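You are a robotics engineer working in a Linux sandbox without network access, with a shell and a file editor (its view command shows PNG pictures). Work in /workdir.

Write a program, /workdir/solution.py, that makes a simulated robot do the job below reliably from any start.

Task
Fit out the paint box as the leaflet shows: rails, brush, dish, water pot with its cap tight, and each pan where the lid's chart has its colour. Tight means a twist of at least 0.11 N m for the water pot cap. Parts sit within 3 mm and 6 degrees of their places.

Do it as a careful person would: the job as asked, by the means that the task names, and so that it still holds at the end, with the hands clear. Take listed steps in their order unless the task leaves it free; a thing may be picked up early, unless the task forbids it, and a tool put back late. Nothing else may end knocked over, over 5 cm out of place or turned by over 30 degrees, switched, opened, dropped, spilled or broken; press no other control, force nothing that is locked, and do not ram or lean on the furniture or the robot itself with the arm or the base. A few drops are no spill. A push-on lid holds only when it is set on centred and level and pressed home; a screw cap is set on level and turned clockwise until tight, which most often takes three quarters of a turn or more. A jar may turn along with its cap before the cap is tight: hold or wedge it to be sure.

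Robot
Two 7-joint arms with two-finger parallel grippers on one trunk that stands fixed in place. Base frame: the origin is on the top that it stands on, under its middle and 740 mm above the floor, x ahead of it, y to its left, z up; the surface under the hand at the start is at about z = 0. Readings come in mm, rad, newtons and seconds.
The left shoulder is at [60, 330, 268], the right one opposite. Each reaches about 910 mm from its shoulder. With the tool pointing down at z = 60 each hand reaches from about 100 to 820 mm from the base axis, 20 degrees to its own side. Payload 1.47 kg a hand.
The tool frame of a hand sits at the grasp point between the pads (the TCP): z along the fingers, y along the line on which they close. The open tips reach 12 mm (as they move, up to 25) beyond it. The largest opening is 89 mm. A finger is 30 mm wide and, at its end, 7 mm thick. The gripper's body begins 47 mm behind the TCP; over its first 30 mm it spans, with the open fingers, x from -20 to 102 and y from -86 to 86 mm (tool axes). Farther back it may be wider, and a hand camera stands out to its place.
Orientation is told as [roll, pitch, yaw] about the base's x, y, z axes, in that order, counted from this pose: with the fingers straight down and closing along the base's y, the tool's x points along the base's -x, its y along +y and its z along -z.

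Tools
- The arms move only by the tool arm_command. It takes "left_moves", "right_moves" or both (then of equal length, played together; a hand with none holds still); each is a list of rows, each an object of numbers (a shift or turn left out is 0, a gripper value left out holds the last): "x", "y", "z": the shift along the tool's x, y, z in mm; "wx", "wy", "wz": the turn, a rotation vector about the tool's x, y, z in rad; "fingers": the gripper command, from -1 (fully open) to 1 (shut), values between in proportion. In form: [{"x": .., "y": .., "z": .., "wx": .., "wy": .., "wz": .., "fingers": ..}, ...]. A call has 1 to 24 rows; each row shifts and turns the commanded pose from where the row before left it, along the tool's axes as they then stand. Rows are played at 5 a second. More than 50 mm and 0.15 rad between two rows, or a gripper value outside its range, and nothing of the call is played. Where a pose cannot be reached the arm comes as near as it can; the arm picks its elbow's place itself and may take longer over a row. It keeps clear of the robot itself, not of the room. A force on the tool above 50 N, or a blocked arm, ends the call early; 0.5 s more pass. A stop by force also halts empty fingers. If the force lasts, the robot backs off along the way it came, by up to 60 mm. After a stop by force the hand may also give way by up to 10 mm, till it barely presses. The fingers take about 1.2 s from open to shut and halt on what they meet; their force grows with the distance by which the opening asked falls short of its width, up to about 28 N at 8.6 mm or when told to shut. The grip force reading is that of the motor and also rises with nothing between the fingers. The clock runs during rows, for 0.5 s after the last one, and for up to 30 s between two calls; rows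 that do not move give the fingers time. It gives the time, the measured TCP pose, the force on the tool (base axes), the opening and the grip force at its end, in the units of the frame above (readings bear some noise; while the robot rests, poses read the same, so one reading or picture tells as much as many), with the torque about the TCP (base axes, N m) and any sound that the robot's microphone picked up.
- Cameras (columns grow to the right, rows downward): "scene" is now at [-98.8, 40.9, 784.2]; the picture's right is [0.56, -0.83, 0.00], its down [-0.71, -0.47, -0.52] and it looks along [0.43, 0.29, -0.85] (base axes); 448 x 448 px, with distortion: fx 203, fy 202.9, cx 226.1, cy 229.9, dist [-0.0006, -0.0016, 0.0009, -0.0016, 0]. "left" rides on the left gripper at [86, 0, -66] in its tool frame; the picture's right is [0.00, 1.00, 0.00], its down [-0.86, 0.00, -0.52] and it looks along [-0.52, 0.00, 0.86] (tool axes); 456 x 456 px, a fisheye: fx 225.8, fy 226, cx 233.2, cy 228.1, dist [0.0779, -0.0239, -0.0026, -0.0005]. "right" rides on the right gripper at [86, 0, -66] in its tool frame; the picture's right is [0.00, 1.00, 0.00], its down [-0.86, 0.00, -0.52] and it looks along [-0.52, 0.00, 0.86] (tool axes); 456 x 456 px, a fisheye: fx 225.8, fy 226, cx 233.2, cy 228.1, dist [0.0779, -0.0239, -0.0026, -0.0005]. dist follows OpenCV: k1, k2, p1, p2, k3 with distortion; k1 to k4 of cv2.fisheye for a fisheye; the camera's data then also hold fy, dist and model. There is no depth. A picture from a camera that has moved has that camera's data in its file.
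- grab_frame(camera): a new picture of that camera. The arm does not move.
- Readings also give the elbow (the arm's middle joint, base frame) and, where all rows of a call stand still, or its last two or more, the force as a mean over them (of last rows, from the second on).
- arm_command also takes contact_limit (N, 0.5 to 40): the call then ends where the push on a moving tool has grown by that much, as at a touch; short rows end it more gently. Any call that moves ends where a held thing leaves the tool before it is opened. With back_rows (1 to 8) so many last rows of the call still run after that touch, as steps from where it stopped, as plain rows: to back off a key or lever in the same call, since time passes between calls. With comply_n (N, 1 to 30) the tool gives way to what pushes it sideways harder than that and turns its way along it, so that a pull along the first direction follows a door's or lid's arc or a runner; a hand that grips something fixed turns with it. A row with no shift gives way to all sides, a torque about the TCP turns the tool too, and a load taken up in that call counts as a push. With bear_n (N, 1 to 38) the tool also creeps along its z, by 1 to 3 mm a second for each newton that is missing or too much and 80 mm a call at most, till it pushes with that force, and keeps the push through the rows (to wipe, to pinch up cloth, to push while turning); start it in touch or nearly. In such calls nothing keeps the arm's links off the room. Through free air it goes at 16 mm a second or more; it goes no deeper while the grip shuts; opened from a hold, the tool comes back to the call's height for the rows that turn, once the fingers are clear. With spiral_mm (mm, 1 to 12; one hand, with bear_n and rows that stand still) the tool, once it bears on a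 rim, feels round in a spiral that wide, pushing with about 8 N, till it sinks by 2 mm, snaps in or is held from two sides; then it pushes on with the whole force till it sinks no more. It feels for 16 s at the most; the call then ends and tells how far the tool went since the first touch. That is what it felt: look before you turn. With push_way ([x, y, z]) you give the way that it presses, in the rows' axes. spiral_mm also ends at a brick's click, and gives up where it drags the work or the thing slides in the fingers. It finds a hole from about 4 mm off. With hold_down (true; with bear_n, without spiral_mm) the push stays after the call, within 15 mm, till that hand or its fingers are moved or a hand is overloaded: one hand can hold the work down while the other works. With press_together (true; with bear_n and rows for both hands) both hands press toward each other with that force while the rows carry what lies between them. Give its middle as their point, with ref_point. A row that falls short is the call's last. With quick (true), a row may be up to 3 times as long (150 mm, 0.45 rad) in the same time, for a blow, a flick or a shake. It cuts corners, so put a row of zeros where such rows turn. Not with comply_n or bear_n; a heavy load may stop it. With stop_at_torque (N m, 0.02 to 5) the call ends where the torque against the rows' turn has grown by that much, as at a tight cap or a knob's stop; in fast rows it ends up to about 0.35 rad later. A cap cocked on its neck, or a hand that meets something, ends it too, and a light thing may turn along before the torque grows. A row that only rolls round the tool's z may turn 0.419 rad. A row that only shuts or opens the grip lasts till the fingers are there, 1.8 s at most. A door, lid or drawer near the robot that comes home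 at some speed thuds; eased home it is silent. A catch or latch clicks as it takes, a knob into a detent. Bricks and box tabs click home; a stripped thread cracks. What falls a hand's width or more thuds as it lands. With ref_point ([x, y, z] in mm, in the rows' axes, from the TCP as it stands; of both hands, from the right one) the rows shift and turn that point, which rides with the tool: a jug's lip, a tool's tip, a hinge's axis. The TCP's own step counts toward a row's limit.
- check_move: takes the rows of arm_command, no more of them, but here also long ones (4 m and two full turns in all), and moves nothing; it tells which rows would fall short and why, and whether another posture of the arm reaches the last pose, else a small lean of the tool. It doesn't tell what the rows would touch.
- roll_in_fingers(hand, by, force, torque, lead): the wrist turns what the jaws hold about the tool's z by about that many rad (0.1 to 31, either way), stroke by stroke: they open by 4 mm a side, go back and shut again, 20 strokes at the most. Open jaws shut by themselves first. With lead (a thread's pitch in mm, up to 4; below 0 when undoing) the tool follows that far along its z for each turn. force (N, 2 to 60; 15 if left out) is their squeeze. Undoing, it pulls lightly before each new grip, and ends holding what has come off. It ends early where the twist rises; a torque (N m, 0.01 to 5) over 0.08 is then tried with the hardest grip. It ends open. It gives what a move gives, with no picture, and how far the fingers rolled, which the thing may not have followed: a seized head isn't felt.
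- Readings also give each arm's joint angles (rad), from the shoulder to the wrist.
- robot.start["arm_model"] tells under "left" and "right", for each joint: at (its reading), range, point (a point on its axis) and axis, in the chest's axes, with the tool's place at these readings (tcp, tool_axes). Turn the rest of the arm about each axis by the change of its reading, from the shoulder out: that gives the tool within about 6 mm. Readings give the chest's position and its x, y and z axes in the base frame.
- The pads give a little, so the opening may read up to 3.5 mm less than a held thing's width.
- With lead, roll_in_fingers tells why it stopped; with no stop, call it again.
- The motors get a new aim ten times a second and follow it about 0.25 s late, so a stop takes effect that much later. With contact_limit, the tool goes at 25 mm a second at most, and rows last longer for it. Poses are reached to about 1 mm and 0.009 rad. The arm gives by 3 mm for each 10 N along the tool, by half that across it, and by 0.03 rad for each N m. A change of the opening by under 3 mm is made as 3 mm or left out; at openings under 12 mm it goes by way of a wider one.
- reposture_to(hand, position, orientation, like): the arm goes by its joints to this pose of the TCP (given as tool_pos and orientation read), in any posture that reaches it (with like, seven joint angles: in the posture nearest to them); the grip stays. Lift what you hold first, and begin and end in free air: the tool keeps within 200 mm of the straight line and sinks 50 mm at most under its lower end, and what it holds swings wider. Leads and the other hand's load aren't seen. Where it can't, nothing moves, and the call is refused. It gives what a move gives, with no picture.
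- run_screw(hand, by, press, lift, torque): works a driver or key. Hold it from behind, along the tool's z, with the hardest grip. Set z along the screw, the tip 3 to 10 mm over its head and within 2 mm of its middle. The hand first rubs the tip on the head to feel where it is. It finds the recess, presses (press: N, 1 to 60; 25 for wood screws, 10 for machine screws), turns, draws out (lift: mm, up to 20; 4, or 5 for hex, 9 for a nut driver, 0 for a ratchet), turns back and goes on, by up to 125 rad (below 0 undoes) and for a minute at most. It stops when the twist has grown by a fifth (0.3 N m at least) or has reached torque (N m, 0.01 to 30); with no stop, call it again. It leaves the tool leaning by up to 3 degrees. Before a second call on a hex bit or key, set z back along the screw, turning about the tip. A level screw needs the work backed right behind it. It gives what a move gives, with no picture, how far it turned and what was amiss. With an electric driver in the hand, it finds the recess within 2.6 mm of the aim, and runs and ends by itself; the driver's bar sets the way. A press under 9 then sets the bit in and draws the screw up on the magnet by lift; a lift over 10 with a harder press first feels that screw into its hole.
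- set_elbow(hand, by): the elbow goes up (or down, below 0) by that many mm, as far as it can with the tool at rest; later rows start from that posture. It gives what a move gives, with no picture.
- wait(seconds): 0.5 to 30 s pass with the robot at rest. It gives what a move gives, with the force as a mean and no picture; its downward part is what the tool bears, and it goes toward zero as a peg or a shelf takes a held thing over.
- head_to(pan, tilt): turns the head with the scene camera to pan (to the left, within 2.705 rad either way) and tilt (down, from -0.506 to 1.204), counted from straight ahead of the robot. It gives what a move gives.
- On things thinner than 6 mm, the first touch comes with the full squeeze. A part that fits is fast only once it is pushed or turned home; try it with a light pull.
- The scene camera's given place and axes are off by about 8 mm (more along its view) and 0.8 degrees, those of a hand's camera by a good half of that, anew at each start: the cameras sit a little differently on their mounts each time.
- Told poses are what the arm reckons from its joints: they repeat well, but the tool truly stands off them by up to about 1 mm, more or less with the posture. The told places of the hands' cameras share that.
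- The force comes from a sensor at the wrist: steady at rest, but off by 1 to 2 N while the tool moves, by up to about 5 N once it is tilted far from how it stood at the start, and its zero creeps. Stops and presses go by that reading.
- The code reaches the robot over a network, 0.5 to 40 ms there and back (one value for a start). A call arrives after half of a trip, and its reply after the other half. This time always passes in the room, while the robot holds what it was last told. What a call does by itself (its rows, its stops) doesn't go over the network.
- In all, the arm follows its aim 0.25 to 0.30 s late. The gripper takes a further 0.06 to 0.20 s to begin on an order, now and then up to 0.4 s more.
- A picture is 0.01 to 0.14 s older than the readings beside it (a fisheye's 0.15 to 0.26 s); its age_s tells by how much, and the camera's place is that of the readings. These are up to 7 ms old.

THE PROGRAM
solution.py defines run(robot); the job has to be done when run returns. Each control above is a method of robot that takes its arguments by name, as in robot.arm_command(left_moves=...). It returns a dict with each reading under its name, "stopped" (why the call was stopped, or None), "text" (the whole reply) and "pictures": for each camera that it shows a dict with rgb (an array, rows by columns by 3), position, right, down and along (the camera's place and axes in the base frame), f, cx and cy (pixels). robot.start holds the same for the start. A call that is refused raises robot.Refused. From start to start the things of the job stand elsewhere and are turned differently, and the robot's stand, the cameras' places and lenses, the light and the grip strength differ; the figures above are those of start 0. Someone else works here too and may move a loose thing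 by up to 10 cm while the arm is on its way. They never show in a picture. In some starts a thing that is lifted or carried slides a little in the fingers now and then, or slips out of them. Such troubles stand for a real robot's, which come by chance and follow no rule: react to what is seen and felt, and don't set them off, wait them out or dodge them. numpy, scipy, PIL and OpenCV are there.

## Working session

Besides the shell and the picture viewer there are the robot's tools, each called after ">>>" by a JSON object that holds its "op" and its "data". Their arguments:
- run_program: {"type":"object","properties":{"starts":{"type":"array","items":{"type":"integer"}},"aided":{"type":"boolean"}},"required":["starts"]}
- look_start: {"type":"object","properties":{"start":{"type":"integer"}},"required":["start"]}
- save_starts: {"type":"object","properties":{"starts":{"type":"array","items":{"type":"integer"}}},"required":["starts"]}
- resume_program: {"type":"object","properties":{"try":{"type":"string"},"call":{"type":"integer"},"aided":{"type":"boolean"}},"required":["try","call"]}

Start 0 reads:
clock: 0.0
left_tool_pos: [68.4, 730.7, 329.0]
left_orientation: [0.0, 0.0, 0.0]
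left_contact_force: [0.0, 0.0, 0.0]
left_ft_torque: [0.0, 0.0, 0.0]
left_opening: 88.8
left_finger_force: 0.1
left_joint angles: [-1.513, -0.265, -0.031, 2.026, -0.009, 1.381, 1.599]
left_elbow: [57.2, 303.9, 565.3]
right_tool_pos: [462.1, 29.4, 316.3]
right_orientation: [0.0, 0.0, -0.002]
right_contact_force: [0.0, 0.0, 0.0]
right_ft_torque: [0.0, 0.0, 0.0]
right_opening: 88.8
right_finger_force: 0.0
right_joint angles: [0.628, 0.213, 0.119, 1.527, -0.026, 1.403, -2.393]
right_elbow: [147.9, -259.1, 542.9]
chest position: [0.0, -0.0, 268.0]
chest axes: [[1.0, -0.0004, 0.0], [0.0004, 1.0, 0.0], [0.0, 0.0, 1.0]]
head pan, tilt: [0.588, 1.025]
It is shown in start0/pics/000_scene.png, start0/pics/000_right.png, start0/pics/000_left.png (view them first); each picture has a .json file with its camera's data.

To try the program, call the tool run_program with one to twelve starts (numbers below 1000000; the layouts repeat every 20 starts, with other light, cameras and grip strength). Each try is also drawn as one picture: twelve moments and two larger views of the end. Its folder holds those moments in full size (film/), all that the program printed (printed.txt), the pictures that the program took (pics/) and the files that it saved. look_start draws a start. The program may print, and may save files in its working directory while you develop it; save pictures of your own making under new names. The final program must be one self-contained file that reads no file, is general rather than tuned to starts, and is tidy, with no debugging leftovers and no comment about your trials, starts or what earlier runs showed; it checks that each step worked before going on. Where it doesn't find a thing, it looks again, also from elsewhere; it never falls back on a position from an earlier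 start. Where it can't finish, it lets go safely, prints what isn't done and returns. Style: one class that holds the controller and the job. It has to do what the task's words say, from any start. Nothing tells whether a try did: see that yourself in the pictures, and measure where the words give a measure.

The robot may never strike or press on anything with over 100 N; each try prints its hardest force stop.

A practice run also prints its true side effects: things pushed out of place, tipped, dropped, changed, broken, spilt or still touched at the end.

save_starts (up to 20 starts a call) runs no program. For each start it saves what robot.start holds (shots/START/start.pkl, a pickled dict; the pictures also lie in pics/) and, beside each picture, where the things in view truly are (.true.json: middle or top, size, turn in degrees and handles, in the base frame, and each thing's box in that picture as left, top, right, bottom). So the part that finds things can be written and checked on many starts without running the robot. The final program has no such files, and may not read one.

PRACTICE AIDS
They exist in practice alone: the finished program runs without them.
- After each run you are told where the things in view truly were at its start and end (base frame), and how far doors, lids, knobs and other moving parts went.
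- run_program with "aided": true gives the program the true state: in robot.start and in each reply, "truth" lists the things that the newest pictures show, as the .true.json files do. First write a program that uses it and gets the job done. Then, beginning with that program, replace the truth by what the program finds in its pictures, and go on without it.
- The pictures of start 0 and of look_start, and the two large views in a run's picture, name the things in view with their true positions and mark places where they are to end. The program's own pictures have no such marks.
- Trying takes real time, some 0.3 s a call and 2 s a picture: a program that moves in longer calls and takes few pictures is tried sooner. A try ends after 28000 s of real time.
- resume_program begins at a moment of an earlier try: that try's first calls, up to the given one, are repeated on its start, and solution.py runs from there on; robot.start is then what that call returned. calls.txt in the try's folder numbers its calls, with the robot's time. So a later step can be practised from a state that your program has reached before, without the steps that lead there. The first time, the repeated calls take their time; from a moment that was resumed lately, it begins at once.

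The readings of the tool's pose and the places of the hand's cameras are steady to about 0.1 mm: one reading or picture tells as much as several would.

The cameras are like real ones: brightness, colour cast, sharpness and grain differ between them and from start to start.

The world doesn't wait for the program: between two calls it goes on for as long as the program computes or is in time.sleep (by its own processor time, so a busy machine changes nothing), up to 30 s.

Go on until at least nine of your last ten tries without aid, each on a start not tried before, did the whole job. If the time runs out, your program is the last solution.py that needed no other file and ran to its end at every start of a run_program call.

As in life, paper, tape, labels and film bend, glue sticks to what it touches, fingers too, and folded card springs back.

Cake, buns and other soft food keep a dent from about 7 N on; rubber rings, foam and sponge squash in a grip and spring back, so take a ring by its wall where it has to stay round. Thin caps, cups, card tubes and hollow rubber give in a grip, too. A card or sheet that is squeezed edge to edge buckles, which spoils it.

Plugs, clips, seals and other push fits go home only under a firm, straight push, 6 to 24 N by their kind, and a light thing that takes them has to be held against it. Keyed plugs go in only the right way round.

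```bash
cd /workdir; ls -laR . | head -50; cat start0/pics/*.json; nproc; free -g; python3 -V
```

```text
.:
total 16
drwxr-xr-x  4 agent agent 4096 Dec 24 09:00 .
drwxr-xr-x 22 root  root  4096 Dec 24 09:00 ..
drwxr-xr-x  2 agent agent 4096 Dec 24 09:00 pics
drwxr-xr-x  3 agent agent 4096 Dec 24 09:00 start0

./pics:
total 8
drwxr-xr-x 2 agent agent 4096 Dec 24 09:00 .
drwxr-xr-x 4 agent agent 4096 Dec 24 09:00 ..

./start0:
total 12
drwxr-xr-x 3 agent agent 4096 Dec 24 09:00 .
drwxr-xr-x 4 agent agent 4096 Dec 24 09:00 ..
drwxr-xr-x 2 agent agent 4096 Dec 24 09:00 pics

./start0/pics:
total 800
drwxr-xr-x 2 agent agent   4096 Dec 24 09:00 .
drwxr-xr-x 3 agent agent   4096 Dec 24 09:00 ..
-rw-r--r-- 1 agent agent    272 Jan  1  1970 000_left.json
-rw-r--r-- 1 agent agent 274270 Jan  1  1970 000_left.png
-rw-r--r-- 1 agent agent    271 Jan  1  1970 000_right.json
-rw-r--r-- 1 agent agent 267179 Jan  1  1970 000_right.png
-rw-r--r-- 1 agent agent    274 Jan  1  1970 000_scene.json
-rw-r--r-- 1 agent agent 251232 Jan  1  1970 000_scene.png
{"position": [-17.8, 730.3, 395.0], "right": [-0.0009, 1.0, -0.0013], "down": [0.8553, 0.0014, 0.5182], "along": [0.5182, -0.0007, -0.8553], "f": 225.8, "cx": 233.2, "cy": 228.1, "fy": 226.0, "dist": [0.0779, -0.0239, -0.0026, -0.0005], "model": "fisheye", "age_s": 0.244}{"position": [375.5, 29.8, 382.7], "right": [0.0009, 1.0, -0.0013], "down": [0.8553, -0.0002, 0.5182], "along": [0.5182, -0.0016, -0.8553], "f": 225.8, "cx": 233.2, "cy": 228.1, "fy": 226.0, "dist": [0.0779, -0.0239, -0.0026, -0.0005], "model": "fisheye", "age_s": 0.249}{"position": [-98.8, 40.9, 784.2], "right": [0.5551, -0.8318, 0.0], "down": [-0.7104, -0.4741, -0.5201], "along": [0.4327, 0.2887, -0.8541], "f": 203.0, "cx": 226.1, "cy": 229.9, "fy": 202.9, "dist": [-0.0006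, -0.0016, 0.0009, -0.0016, 0], "model": "radial", "age_s": 0.041}2
               total        used        free      shared  buff/cache   available
Mem:               3           0           3           0           0           3
Swap:              0           0           0
Python 3.13.15
```

View /workdir/start0/pics/000_scene.png

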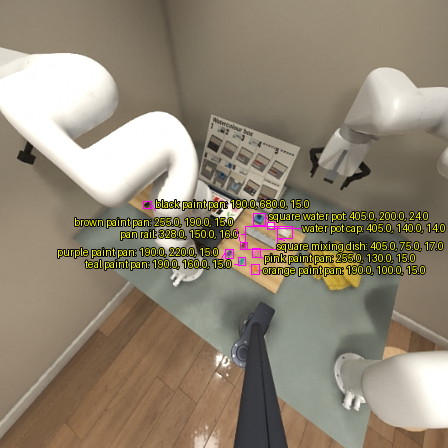

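View /workdir/start0/pics/000_right.png

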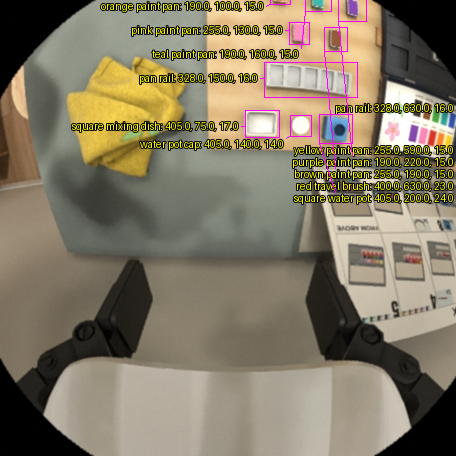

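View /workdir/start0/pics/000_left.png

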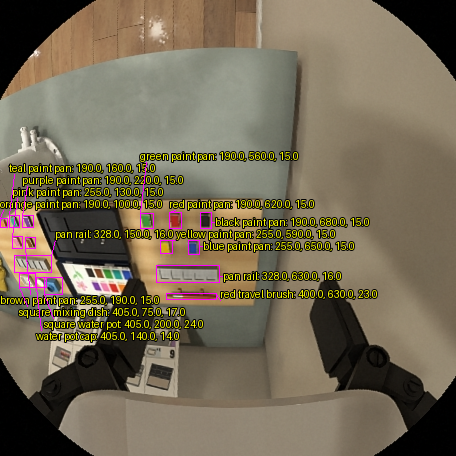

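>>> {"op": "save_starts", "data": {"starts": [0,1,2,3,4,5,6,7,8,9,10,11,12,13,14,15,16,17,18,19]}}

```text
shots/0: start.pkl, pics/000_scene.true.json, pics/000_right.true.json, pics/000_left.true.json
shots/1: start.pkl, pics/000_scene.true.json, pics/000_right.true.json, pics/000_left.true.json
shots/2: start.pkl, pics/000_scene.true.json, pics/000_right.true.json, pics/000_left.true.json
shots/3: start.pkl, pics/000_scene.true.json, pics/000_right.true.json, pics/000_left.true.json
shots/4: start.pkl, pics/000_scene.true.json, pics/000_right.true.json, pics/000_left.true.json
shots/5: start.pkl, pics/000_scene.true.json, pics/000_right.true.json, pics/000_left.true.json
shots/6: start.pkl, pics/000_scene.true.json, pics/000_right.true.json, pics/000_left.true.json
shots/7: start.pkl, pics/000_scene.true.json, pics/000_right.true.json, pics/000_left.true.json
shots/8: start.pkl, pics/000_scene.true.json, pics/000_right.true.json, pics/000_left.true.json
shots/9: start.pkl, pics/000_scene.true.json, pics/000_right.true.json, pics/000_left.true.json
shots/10: start.pkl, pics/000_scene.true.json, pics/000_right.true.json, pics/000_left.true.json
shots/11: start.pkl, pics/000_scene.true.json, pics/000_right.true.json, pics/000_left.true.json
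shots/12: start.pkl, pics/000_scene.true.json, pics/000_right.true.json, pics/000_left.true.json
shots/13: start.pkl, pics/000_scene.true.json, pics/000_right.true.json, pics/000_left.true.json
shots/14: start.pkl, pics/000_scene.true.json, pics/000_right.true.json, pics/000_left.true.json
shots/15: start.pkl, pics/000_scene.true.json, pics/000_right.true.json, pics/000_left.true.json
shots/16: start.pkl, pics/000_scene.true.json, pics/000_right.true.json, pics/000_left.true.json
shots/17: start.pkl, pics/000_scene.true.json, pics/000_right.true.json, pics/000_left.true.json
shots/18: start.pkl, pics/000_scene.true.json, pics/000_right.true.json, pics/000_left.true.json
shots/19: start.pkl, pics/000_scene.true.json, pics/000_right.true.json, pics/000_left.true.json
```

>>> {"op": "look_start", "data": {"start": 1}}

```text
clock: 0.0
left_tool_pos: [69.0, 730.8, 328.9]
left_orientation: [0.002, 0.004, -0.008]
left_contact_force: [0.0, 0.0, 0.0]
left_ft_torque: [0.0, 0.0, 0.0]
left_opening: 88.7
left_finger_force: 0.0
left_joint angles: [-1.506, -0.265, -0.035, 2.028, -0.014, 1.379, 1.595]
left_elbow: [56.9, 304.2, 564.9]
right_tool_pos: [462.6, 7.7, 349.7]
right_orientation: [0.0, 0.0, 0.0]
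right_contact_force: [0.0, 0.0, 0.0]
right_ft_torque: [0.0, 0.0, 0.0]
right_opening: 88.7
right_finger_force: 0.1
right_joint angles: [0.536, 0.175, 0.183, 1.482, -0.031, 1.489, -2.423]
right_elbow: [141.9, -269.9, 548.0]
chest position: [-0.1, -0.1, 268.0]
chest axes: [[1.0, -0.0004, 0.0], [0.0004, 1.0, 0.0], [0.0, 0.0, 1.0]]
head pan, tilt: [0.611, 0.953]
pictures: runs/002_start1/pics/000_scene.png, runs/002_start1/pics/000_right.png, runs/002_start1/pics/000_left.png
```

```bash
cd /workdir; for c in scene right left; do echo == $c; cat shots/0/pics/000_$c.true.json; echo; done; python3 -c "
import pickle
d=pickle.load(open('shots/0/start.pkl','rb'))
for k,v in d.items():
    if k=='pictures':
        for c,p in v.items(): print(c,{a:(b if a!='rgb' else b.shape) for a,b in p.items()})
    else: print(k,':',v)
"; pip list 2>/dev/null
```

```text
== scene
{"time_s": 0.0, "things": [{"name": "pan rail", "centre": [328.0, 630.0, 16.0], "size": [139.0, 36.0, 14.0], "yaw": -90.0, "tilt": 0, "foot_top_z": [9.0, 23.0]}, {"name": "pan rail", "centre": [328.0, 150.0, 16.0], "size": [139.0, 36.0, 14.0], "yaw": -90.0, "tilt": 0, "foot_top_z": [9.0, 23.0], "box": [245, 226, 277, 249]}, {"name": "yellow paint pan", "centre": [255.0, 590.0, 15.0], "size": [19.0, 30.0, 12.0], "yaw": -90.0, "tilt": 0, "foot_top_z": [9.0, 21.0]}, {"name": "orange paint pan", "centre": [190.0, 100.0, 15.0], "size": [19.0, 30.0, 12.0], "yaw": -90.0, "tilt": 0, "foot_top_z": [9.0, 21.0], "box": [251, 264, 259, 274]}, {"name": "red paint pan", "centre": [190.0, 620.0, 15.0], "size": [19.0, 30.0, 12.0], "yaw": -90.0, "tilt": 0, "foot_top_z": [9.0, 21.0]}, {"name": "pink paint pan", "centre": [255.0, 130.0, 15.0], "size": [19.0, 30.0, 12.0], "yaw": -90.0, "tilt": 0, "foot_top_z": [9.0, 21.0], "box": [252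, 248, 260, 257]}, {"name": "purple paint pan", "centre": [190.0, 220.0, 15.0], "size": [19.0, 30.0, 12.0], "yaw": -90.0, "tilt": 0, "foot_top_z": [9.0, 21.0], "box": [225, 249, 233, 258]}, {"name": "blue paint pan", "centre": [255.0, 650.0, 15.0], "size": [19.0, 30.0, 12.0], "yaw": -90.0, "tilt": 0, "foot_top_z": [9.0, 21.0]}, {"name": "teal paint pan", "centre": [190.0, 160.0, 15.0], "size": [19.0, 30.0, 12.0], "yaw": -90.0, "tilt": 0, "foot_top_z": [9.0, 21.0], "box": [238, 257, 245, 265]}, {"name": "green paint pan", "centre": [190.0, 560.0, 15.0], "size": [19.0, 30.0, 12.0], "yaw": -90.0, "tilt": 0, "foot_top_z": [9.0, 21.0]}, {"name": "brown paint pan", "centre": [255.0, 190.0, 15.0], "size": [19.0, 30.0, 12.0], "yaw": -90.0, "tilt": 0, "foot_top_z": [9.0, 21.0], "box": [240, 242, 247, 249]}, {"name": "black paint pan", "centre": [190.0, 680.0, 15.0], "size": [19.0, 30.0, 12.0], "yaw": -90.0, "tilt": 0, "foot_top_z": [9.0, 21.0], "box": [143, 201, 151, 208]}, {"name": "red travel brush", "centre": [400.0, 630.0, 23.0], "size": [130.0, 11.0, 11.0], "yaw": -90.0, "tilt": 0, "foot_top_z": [17.0, 28.0]}, {"name": "square mixing dish", "centre": [405.0, 75.0, 17.0], "size": [50.0, 40.0, 15.0], "yaw": -90.0, "tilt": 0, "foot_top_z": [9.0, 24.0], "box": [277, 226, 292, 238]}, {"name": "square water pot", "centre": [405.0, 200.0, 24.0], "size": [40.0, 40.0, 29.0], "yaw": -90.0, "tilt": 0, "foot_top_z": [9.0, 38.0], "box": [253, 213, 265, 225]}, {"name": "water pot cap", "centre": [405.0, 140.0, 14.0], "size": [30.0, 30.0, 10.0], "yaw": -90.0, "tilt": 0, "foot_top_z": [9.0, 19.0], "box": [267, 222, 274, 229]}]}
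== right
{"time_s": 0.0, "things": [{"name": "pan rail", "centre": [328.0, 630.0, 16.0], "size": [139.0, 36.0, 14.0], "yaw": -90.0, "tilt": 0, "foot_top_z": [9.0, 23.0], "box": [464, 111, 494, 143]}, {"name": "pan rail", "centre": [328.0, 150.0, 16.0], "size": [139.0, 36.0, 14.0], "yaw": -90.0, "tilt": 0, "foot_top_z": [9.0, 23.0], "box": [264, 62, 357, 97]}, {"name": "yellow paint pan", "centre": [255.0, 590.0, 15.0], "size": [19.0, 30.0, 12.0], "yaw": -90.0, "tilt": 0, "foot_top_z": [9.0, 21.0], "box": [472, 86, 484, 106]}, {"name": "orange paint pan", "centre": [190.0, 100.0, 15.0], "size": [19.0, 30.0, 12.0], "yaw": -90.0, "tilt": 0, "foot_top_z": [9.0, 21.0], "box": [270, -15, 290, 4]}, {"name": "red paint pan", "centre": [190.0, 620.0, 15.0], "size": [19.0, 30.0, 12.0], "yaw": -90.0, "tilt": 0, "foot_top_z": [9.0, 21.0]}, {"name": "pink paint pan", "centre": [255.0, 130.0, 15.0], "size": [19.0, 30.0, 12.0], "yaw": -90.0, "tilt": 0, "foot_top_z": [9.0, 21.0], "box": [289, 22, 309, 44]}, {"name": "purple paint pan", "centre": [190.0, 220.0, 15.0], "size": [19.0, 30.0, 12.0], "yaw": -90.0, "tilt": 0, "foot_top_z": [9.0, 21.0], "box": [338, -4, 366, 21]}, {"name": "blue paint pan", "centre": [255.0, 650.0, 15.0], "size": [19.0, 30.0, 12.0], "yaw": -90.0, "tilt": 0, "foot_top_z": [9.0, 21.0]}, {"name": "teal paint pan", "centre": [190.0, 160.0, 15.0], "size": [19.0, 30.0, 12.0], "yaw": -90.0, "tilt": 0, "foot_top_z": [9.0, 21.0], "box": [305, -11, 331, 11]}, {"name": "green paint pan", "centre": [190.0, 560.0, 15.0], "size": [19.0, 30.0, 12.0], "yaw": -90.0, "tilt": 0, "foot_top_z": [9.0, 21.0]}, {"name": "brown paint pan", "centre": [255.0, 190.0, 15.0], "size": [19.0, 30.0, 12.0], "yaw": -90.0, "tilt": 0, "foot_top_z": [9.0, 21.0], "box": [324, 27, 347, 51]}, {"name":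 "black paint pan", "centre": [190.0, 680.0, 15.0], "size": [19.0, 30.0, 12.0], "yaw": -90.0, "tilt": 0, "foot_top_z": [9.0, 21.0]}, {"name": "red travel brush", "centre": [400.0, 630.0, 23.0], "size": [130.0, 11.0, 11.0], "yaw": -90.0, "tilt": 0, "foot_top_z": [17.0, 28.0], "box": [468, 153, 494, 166]}, {"name": "square mixing dish", "centre": [405.0, 75.0, 17.0], "size": [50.0, 40.0, 15.0], "yaw": -90.0, "tilt": 0, "foot_top_z": [9.0, 24.0], "box": [245, 110, 279, 137]}, {"name": "square water pot", "centre": [405.0, 200.0, 24.0], "size": [40.0, 40.0, 29.0], "yaw": -90.0, "tilt": 0, "foot_top_z": [9.0, 38.0], "box": [319, 114, 352, 143]}, {"name": "water pot cap", "centre": [405.0, 140.0, 14.0], "size": [30.0, 30.0, 10.0], "yaw": -90.0, "tilt": 0, "foot_top_z": [9.0, 19.0], "box": [290, 115, 311, 136]}]}
== left
{"time_s": 0.0, "things": [{"name": "pan rail", "centre": [328.0, 630.0, 16.0], "size": [139.0, 36.0, 14.0], "yaw": -90.0, "tilt": 0, "foot_top_z": [9.0, 23.0], "box": [156, 265, 219, 282]}, {"name": "pan rail", "centre": [328.0, 150.0, 16.0], "size": [139.0, 36.0, 14.0], "yaw": -90.0, "tilt": 0, "foot_top_z": [9.0, 23.0], "box": [14, 255, 51, 272]}, {"name": "yellow paint pan", "centre": [255.0, 590.0, 15.0], "size": [19.0, 30.0, 12.0], "yaw": -90.0, "tilt": 0, "foot_top_z": [9.0, 21.0], "box": [160, 240, 172, 253]}, {"name": "orange paint pan", "centre": [190.0, 100.0, 15.0], "size": [19.0, 30.0, 12.0], "yaw": -90.0, "tilt": 0, "foot_top_z": [9.0, 21.0], "box": [0, 218, 7, 227]}, {"name": "red paint pan", "centre": [190.0, 620.0, 15.0], "size": [19.0, 30.0, 12.0], "yaw": -90.0, "tilt": 0, "foot_top_z": [9.0, 21.0], "box": [169, 212, 181, 228]}, {"name": "pink paint pan", "centre": [255.0, 130.0, 15.0], "size": [19.0, 30.0, 12.0], "yaw": -90.0, "tilt": 0, "foot_top_z":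 [9.0, 21.0], "box": [12, 236, 22, 248]}, {"name": "purple paint pan", "centre": [190.0, 220.0, 15.0], "size": [19.0, 30.0, 12.0], "yaw": -90.0, "tilt": 0, "foot_top_z": [9.0, 21.0], "box": [22, 215, 33, 227]}, {"name": "blue paint pan", "centre": [255.0, 650.0, 15.0], "size": [19.0, 30.0, 12.0], "yaw": -90.0, "tilt": 0, "foot_top_z": [9.0, 21.0], "box": [188, 240, 199, 254]}, {"name": "teal paint pan", "centre": [190.0, 160.0, 15.0], "size": [19.0, 30.0, 12.0], "yaw": -90.0, "tilt": 0, "foot_top_z": [9.0, 21.0], "box": [9, 215, 19, 227]}, {"name": "green paint pan", "centre": [190.0, 560.0, 15.0], "size": [19.0, 30.0, 12.0], "yaw": -90.0, "tilt": 0, "foot_top_z": [9.0, 21.0], "box": [140, 213, 153, 228]}, {"name": "brown paint pan", "centre": [255.0, 190.0, 15.0], "size": [19.0, 30.0, 12.0], "yaw": -90.0, "tilt": 0, "foot_top_z": [9.0, 21.0], "box": [25, 237, 35, 248]}, {"name": "black paint pan", "centre": [190.0, 680.0, 15.0], "size": [19.0, 30.0, 12.0], "yaw": -90.0, "tilt": 0, "foot_top_z": [9.0, 21.0], "box": [200, 212, 211, 228]}, {"name": "red travel brush", "centre": [400.0, 630.0, 23.0], "size": [130.0, 11.0, 11.0], "yaw": -90.0, "tilt": 0, "foot_top_z": [17.0, 28.0], "box": [166, 293, 216, 299]}, {"name": "square mixing dish", "centre": [405.0, 75.0, 17.0], "size": [50.0, 40.0, 15.0], "yaw": -90.0, "tilt": 0, "foot_top_z": [9.0, 24.0], "box": [19, 273, 35, 287]}, {"name": "square water pot", "centre": [405.0, 200.0, 24.0], "size": [40.0, 40.0, 29.0], "yaw": -90.0, "tilt": 0, "foot_top_z": [9.0, 38.0], "box": [44, 277, 62, 294]}, {"name": "water pot cap", "centre": [405.0, 140.0, 14.0], "size": [30.0, 30.0, 10.0], "yaw": -90.0, "tilt": 0, "foot_top_z": [9.0, 19.0], "box": [36, 277, 46, 287]}]}
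stopped : None
text : clock: 0.0
left_tool_pos: [68.4, 730.7, 329.0]
left_orientation: [0.0, 0.0, 0.0]
left_contact_force: [0.0, 0.0, 0.0]
left_ft_torque: [0.0, 0.0, 0.0]
left_opening: 88.8
left_finger_force: 0.1
left_joint angles: [-1.513, -0.265, -0.031, 2.026, -0.009, 1.381, 1.599]
left_elbow: [57.2, 303.9, 565.3]
right_tool_pos: [462.1, 29.4, 316.3]
right_orientation: [0.0, 0.0, -0.002]
right_contact_force: [0.0, 0.0, 0.0]
right_ft_torque: [0.0, 0.0, 0.0]
right_opening: 88.8
right_finger_force: 0.0
right_joint angles: [0.628, 0.213, 0.119, 1.527, -0.026, 1.403, -2.393]
right_elbow: [147.9, -259.1, 542.9]
chest position: [0.0, -0.0, 268.0]
chest axes: [[1.0, -0.0004, 0.0], [0.0004, 1.0, 0.0], [0.0, 0.0, 1.0]]
head pan, tilt: [0.588, 1.025]
clock : 0.0
left_tool_pos : [68.4, 730.7, 329.0]
left_orientation : [0.0, 0.0, 0.0]
left_contact_force : [0.0, 0.0, 0.0]
left_ft_torque : [0.0, 0.0, 0.0]
left_opening : 88.8
left_finger_force : 0.1
left_joint angles : [-1.513, -0.265, -0.031, 2.026, -0.009, 1.381, 1.599]
left_elbow : [57.2, 303.9, 565.3]
right_tool_pos : [462.1, 29.4, 316.3]
right_orientation : [0.0, 0.0, -0.002]
right_contact_force : [0.0, 0.0, 0.0]
right_ft_torque : [0.0, 0.0, 0.0]
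right_opening : 88.8
right_finger_force : 0.0
right_joint angles : [0.628, 0.213, 0.119, 1.527, -0.026, 1.403, -2.393]
right_elbow : [147.9, -259.1, 542.9]
chest position : [0.0, -0.0, 268.0]
chest axes : [[1.0, -0.0004, 0.0], [0.0004, 1.0, 0.0], [0.0, 0.0, 1.0]]
head pan, tilt : [0.588, 1.025]
scene {'position': array([-98.8,  40.9, 784.2]), 'right': array([ 0.5551, -0.8318,  0.    ]), 'down': array([-0.7104, -0.4741, -0.5201]), 'along': array([ 0.4327,  0.2887, -0.8541]), 'f': 203.0, 'cx': 226.1, 'cy': 229.9, 'fy': 202.9, 'dist': array([-0.0006, -0.0016,  0.0009, -0.0016,  0.    ]), 'model': 'radial', 'age_s': 0.041, 'rgb': (448, 448, 3)}
right {'position': array([375.5,  29.8, 382.7]), 'right': array([ 9.0e-04,  1.0e+00, -1.3e-03]), 'down': array([ 8.553e-01, -2.000e-04,  5.182e-01]), 'along': array([ 0.5182, -0.0016, -0.8553]), 'f': 225.8, 'cx': 233.2, 'cy': 228.1, 'fy': 226.0, 'dist': array([ 0.0779, -0.0239, -0.0026, -0.0005]), 'model': 'fisheye', 'age_s': 0.249, 'rgb': (456, 456, 3)}
left {'position': array([-17.8, 730.3, 395. ]), 'right': array([-9.0e-04,  1.0e+00, -1.3e-03]), 'down': array([0.8553, 0.0014, 0.5182]), 'along': array([ 5.182e-01, -7.000e-04, -8.553e-01]), 'f': 225.8, 'cx': 233.2, 'cy': 228.1, 'fy': 226.0, 'dist': array([ 0.0779, -0.0239, -0.0026, -0.0005]), 'model': 'fisheye', 'age_s': 0.244, 'rgb': (456, 456, 3)}
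arm_model : {'left': {'at': [-1.51355, -0.26564, -0.03194, 2.02615, -0.00803, 1.38125, 1.59942], 'range': [[-3.05433, 3.05433], [-2.02458, 2.05949], [-3.05433, 3.05433], [-0.05236, 3.15905], [-3.05433, 3.05433], [-1.65806, 3.10669], [-3.05433, 3.05433]], 'point': [[60.0, 330.0, 0.0], [60.0, 330.0, 0.0], [55.6, 253.2, 282.8], [56.8, 303.9, 296.5], [66.0, 654.7, 308.0], [66.0, 654.7, 308.0], [68.2, 730.6, 211.0]], 'axis': [[0.0, 0.0, -1.0], [-0.9984, 0.0572, 0.0], [0.015, 0.2621, -0.9649], [-0.9996, 0.0264, -0.0084], [-0.0275, -0.9817, 0.1887], [-0.9996, 0.0279, -0.0005], [-0.0005, 0.0003, 1.0]], 'slides': [False, False, False, False, False, False, False], 'tcp': [68.3, 730.6, 61.2], 'tool_axes': [[-1.0, -0.0006, -0.0005], [-0.0006, 1.0, -0.0003], [0.0005, -0.0003, -1.0]]}, 'right': {'at': [0.62745, 0.21258, 0.11816, 1.52646, -0.02583, 1.40394, -2.39302], 'range': [[-3.05433, 3.05433], [-2.02458, 2.05949], [-3.05433, 3.05433], [-0.05236, 3.15905], [-3.05433, 3.05433], [-1.65806, 3.10669], [-3.05433, 3.05433]], 'point': [[60.0, -330.0, 0.0], [60.0, -330.0, 0.0], [110.0, -293.7, 286.4], [147.6, -258.8, 275.5], [406.2, -22.0, 295.0], [406.2, -22.0, 295.0], [462.0, 29.6, 198.0]], 'axis': [[0.0, 0.0, 1.0], [-0.5871, 0.8095, 0.0], [0.1707, 0.1238, 0.9775], [-0.6763, 0.7362, 0.0249], [0.7235, 0.6701, -0.166], [-0.6796, 0.7336, -0.0006], [0.0005, -0.0004, -1.0]], 'slides': [False, False, False, False, False, False, False], 'tcp': [462.1, 29.6, 48.2], 'tool_axes': [[-1.0, 0.0013, -0.0005], [0.0013, 1.0, -0.0004], [0.0005, -0.0004, -1.0]]}}
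```

View /workdir/runs/002_start1/pics/000_scene.png

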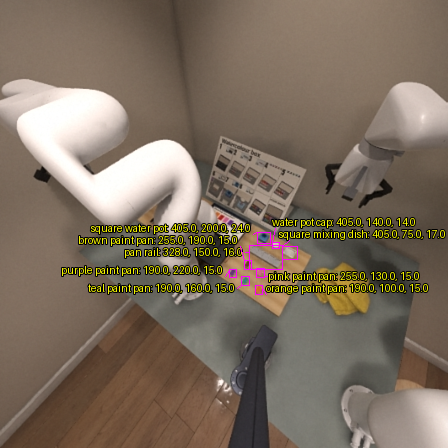

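```bash
cd /workdir; python3 -c "
import json,pickle
for s in range(20):
    th={}
    for c in ['scene','left','right']:
        for t in json.load(open(f'shots/{s}/pics/000_{c}.true.json'))['things']:
            th[(t['name'],tuple(t['centre']))]=t
    d=pickle.load(open(f'shots/{s}/start.pkl','rb'))
    print('==',s,d['left_tool_pos'],d['right_tool_pos'],d['chest position'],d['head pan, tilt'])
    print('; '.join(f\"{t['name'].replace(' paint pan','')} {[round(x) for x in t['centre']]} {t['yaw']:.0f}\"+('' if 'paint' in t['name'] else ' '+str([round(x) for x in t['size']])) for t in th.values()))
"
python3 -c "
import pickle,numpy as np,cv2
for c in ['scene','left','right']:
    ims=[pickle.load(open(f'/workdir/shots/{s}/start.pkl','rb'))['pictures'][c]['rgb'] for s in range(20)]
    ims=[cv2.resize(i,(400,400),interpolation=cv2.INTER_AREA) for i in ims]
    m=np.vstack([np.hstack(ims[i*5:i*5+5]) for i in range(4)])
    cv2.imwrite(f'/workdir/pics/all_{c}.png',m[...,::-1])
"
```

```text
== 0 [68.4, 730.7, 329.0] [462.1, 29.4, 316.3] [0.0, -0.0, 268.0] [0.588, 1.025]
pan rail [328, 630, 16] -90 [139, 36, 14]; pan rail [328, 150, 16] -90 [139, 36, 14]; yellow [255, 590, 15] -90; orange [190, 100, 15] -90; red [190, 620, 15] -90; pink [255, 130, 15] -90; purple [190, 220, 15] -90; blue [255, 650, 15] -90; teal [190, 160, 15] -90; green [190, 560, 15] -90; brown [255, 190, 15] -90; black [190, 680, 15] -90; red travel brush [400, 630, 23] -90 [130, 11, 11]; square mixing dish [405, 75, 17] -90 [50, 40, 15]; square water pot [405, 200, 24] -90 [40, 40, 29]; water pot cap [405, 140, 14] -90 [30, 30, 10]
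== 1 [69.0, 730.8, 328.9] [462.6, 7.7, 349.7] [-0.1, -0.1, 268.0] [0.611, 0.953]
pan rail [328, 630, 16] -90 [139, 36, 14]; pan rail [328, 150, 16] -90 [139, 36, 14]; yellow [255, 590, 15] -90; orange [190, 100, 15] -90; red [190, 620, 15] -90; pink [255, 130, 15] -90; purple [190, 220, 15] -90; blue [255, 650, 15] -90; teal [190, 160, 15] -90; green [190, 560, 15] -90; brown [255, 190, 15] -90; black [190, 680, 15] -90; red travel brush [400, 630, 23] -90 [130, 11, 11]; square mixing dish [405, 75, 17] -90 [50, 40, 15]; square water pot [405, 200, 24] -90 [40, 40, 29]; water pot cap [405, 140, 14] -90 [30, 30, 10]
== 2 [68.8, 730.4, 308.7] [388.7, 48.3, 307.0] [-0.1, 0.0, 268.0] [0.595, 1.021]
pan rail [328, 630, 16] -90 [139, 36, 14]; pan rail [328, 150, 16] -90 [139, 36, 14]; yellow [255, 590, 15] -90; orange [190, 100, 15] -90; red [190, 620, 15] -90; pink [255, 130, 15] -90; purple [190, 220, 15] -90; blue [255, 650, 15] -90; teal [190, 160, 15] -90; green [190, 560, 15] -90; brown [255, 190, 15] -90; black [190, 680, 15] -90; red travel brush [400, 630, 23] -90 [130, 11, 11]; square mixing dish [405, 75, 17] -90 [50, 40, 15]; square water pot [405, 200, 24] -90 [40, 40, 29]; water pot cap [405, 140, 14] -90 [30, 30, 10]Traceback (most recent call last):
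  File "<string>", line 9, in <module>
    print('==',s,d['left_tool_pos'],d['right_tool_pos'],d['chest position'],d['head pan, tilt'])
                                                                            ~^^^^^^^^^^^^^^^^^^
KeyError: 'head pan, tilt'
```

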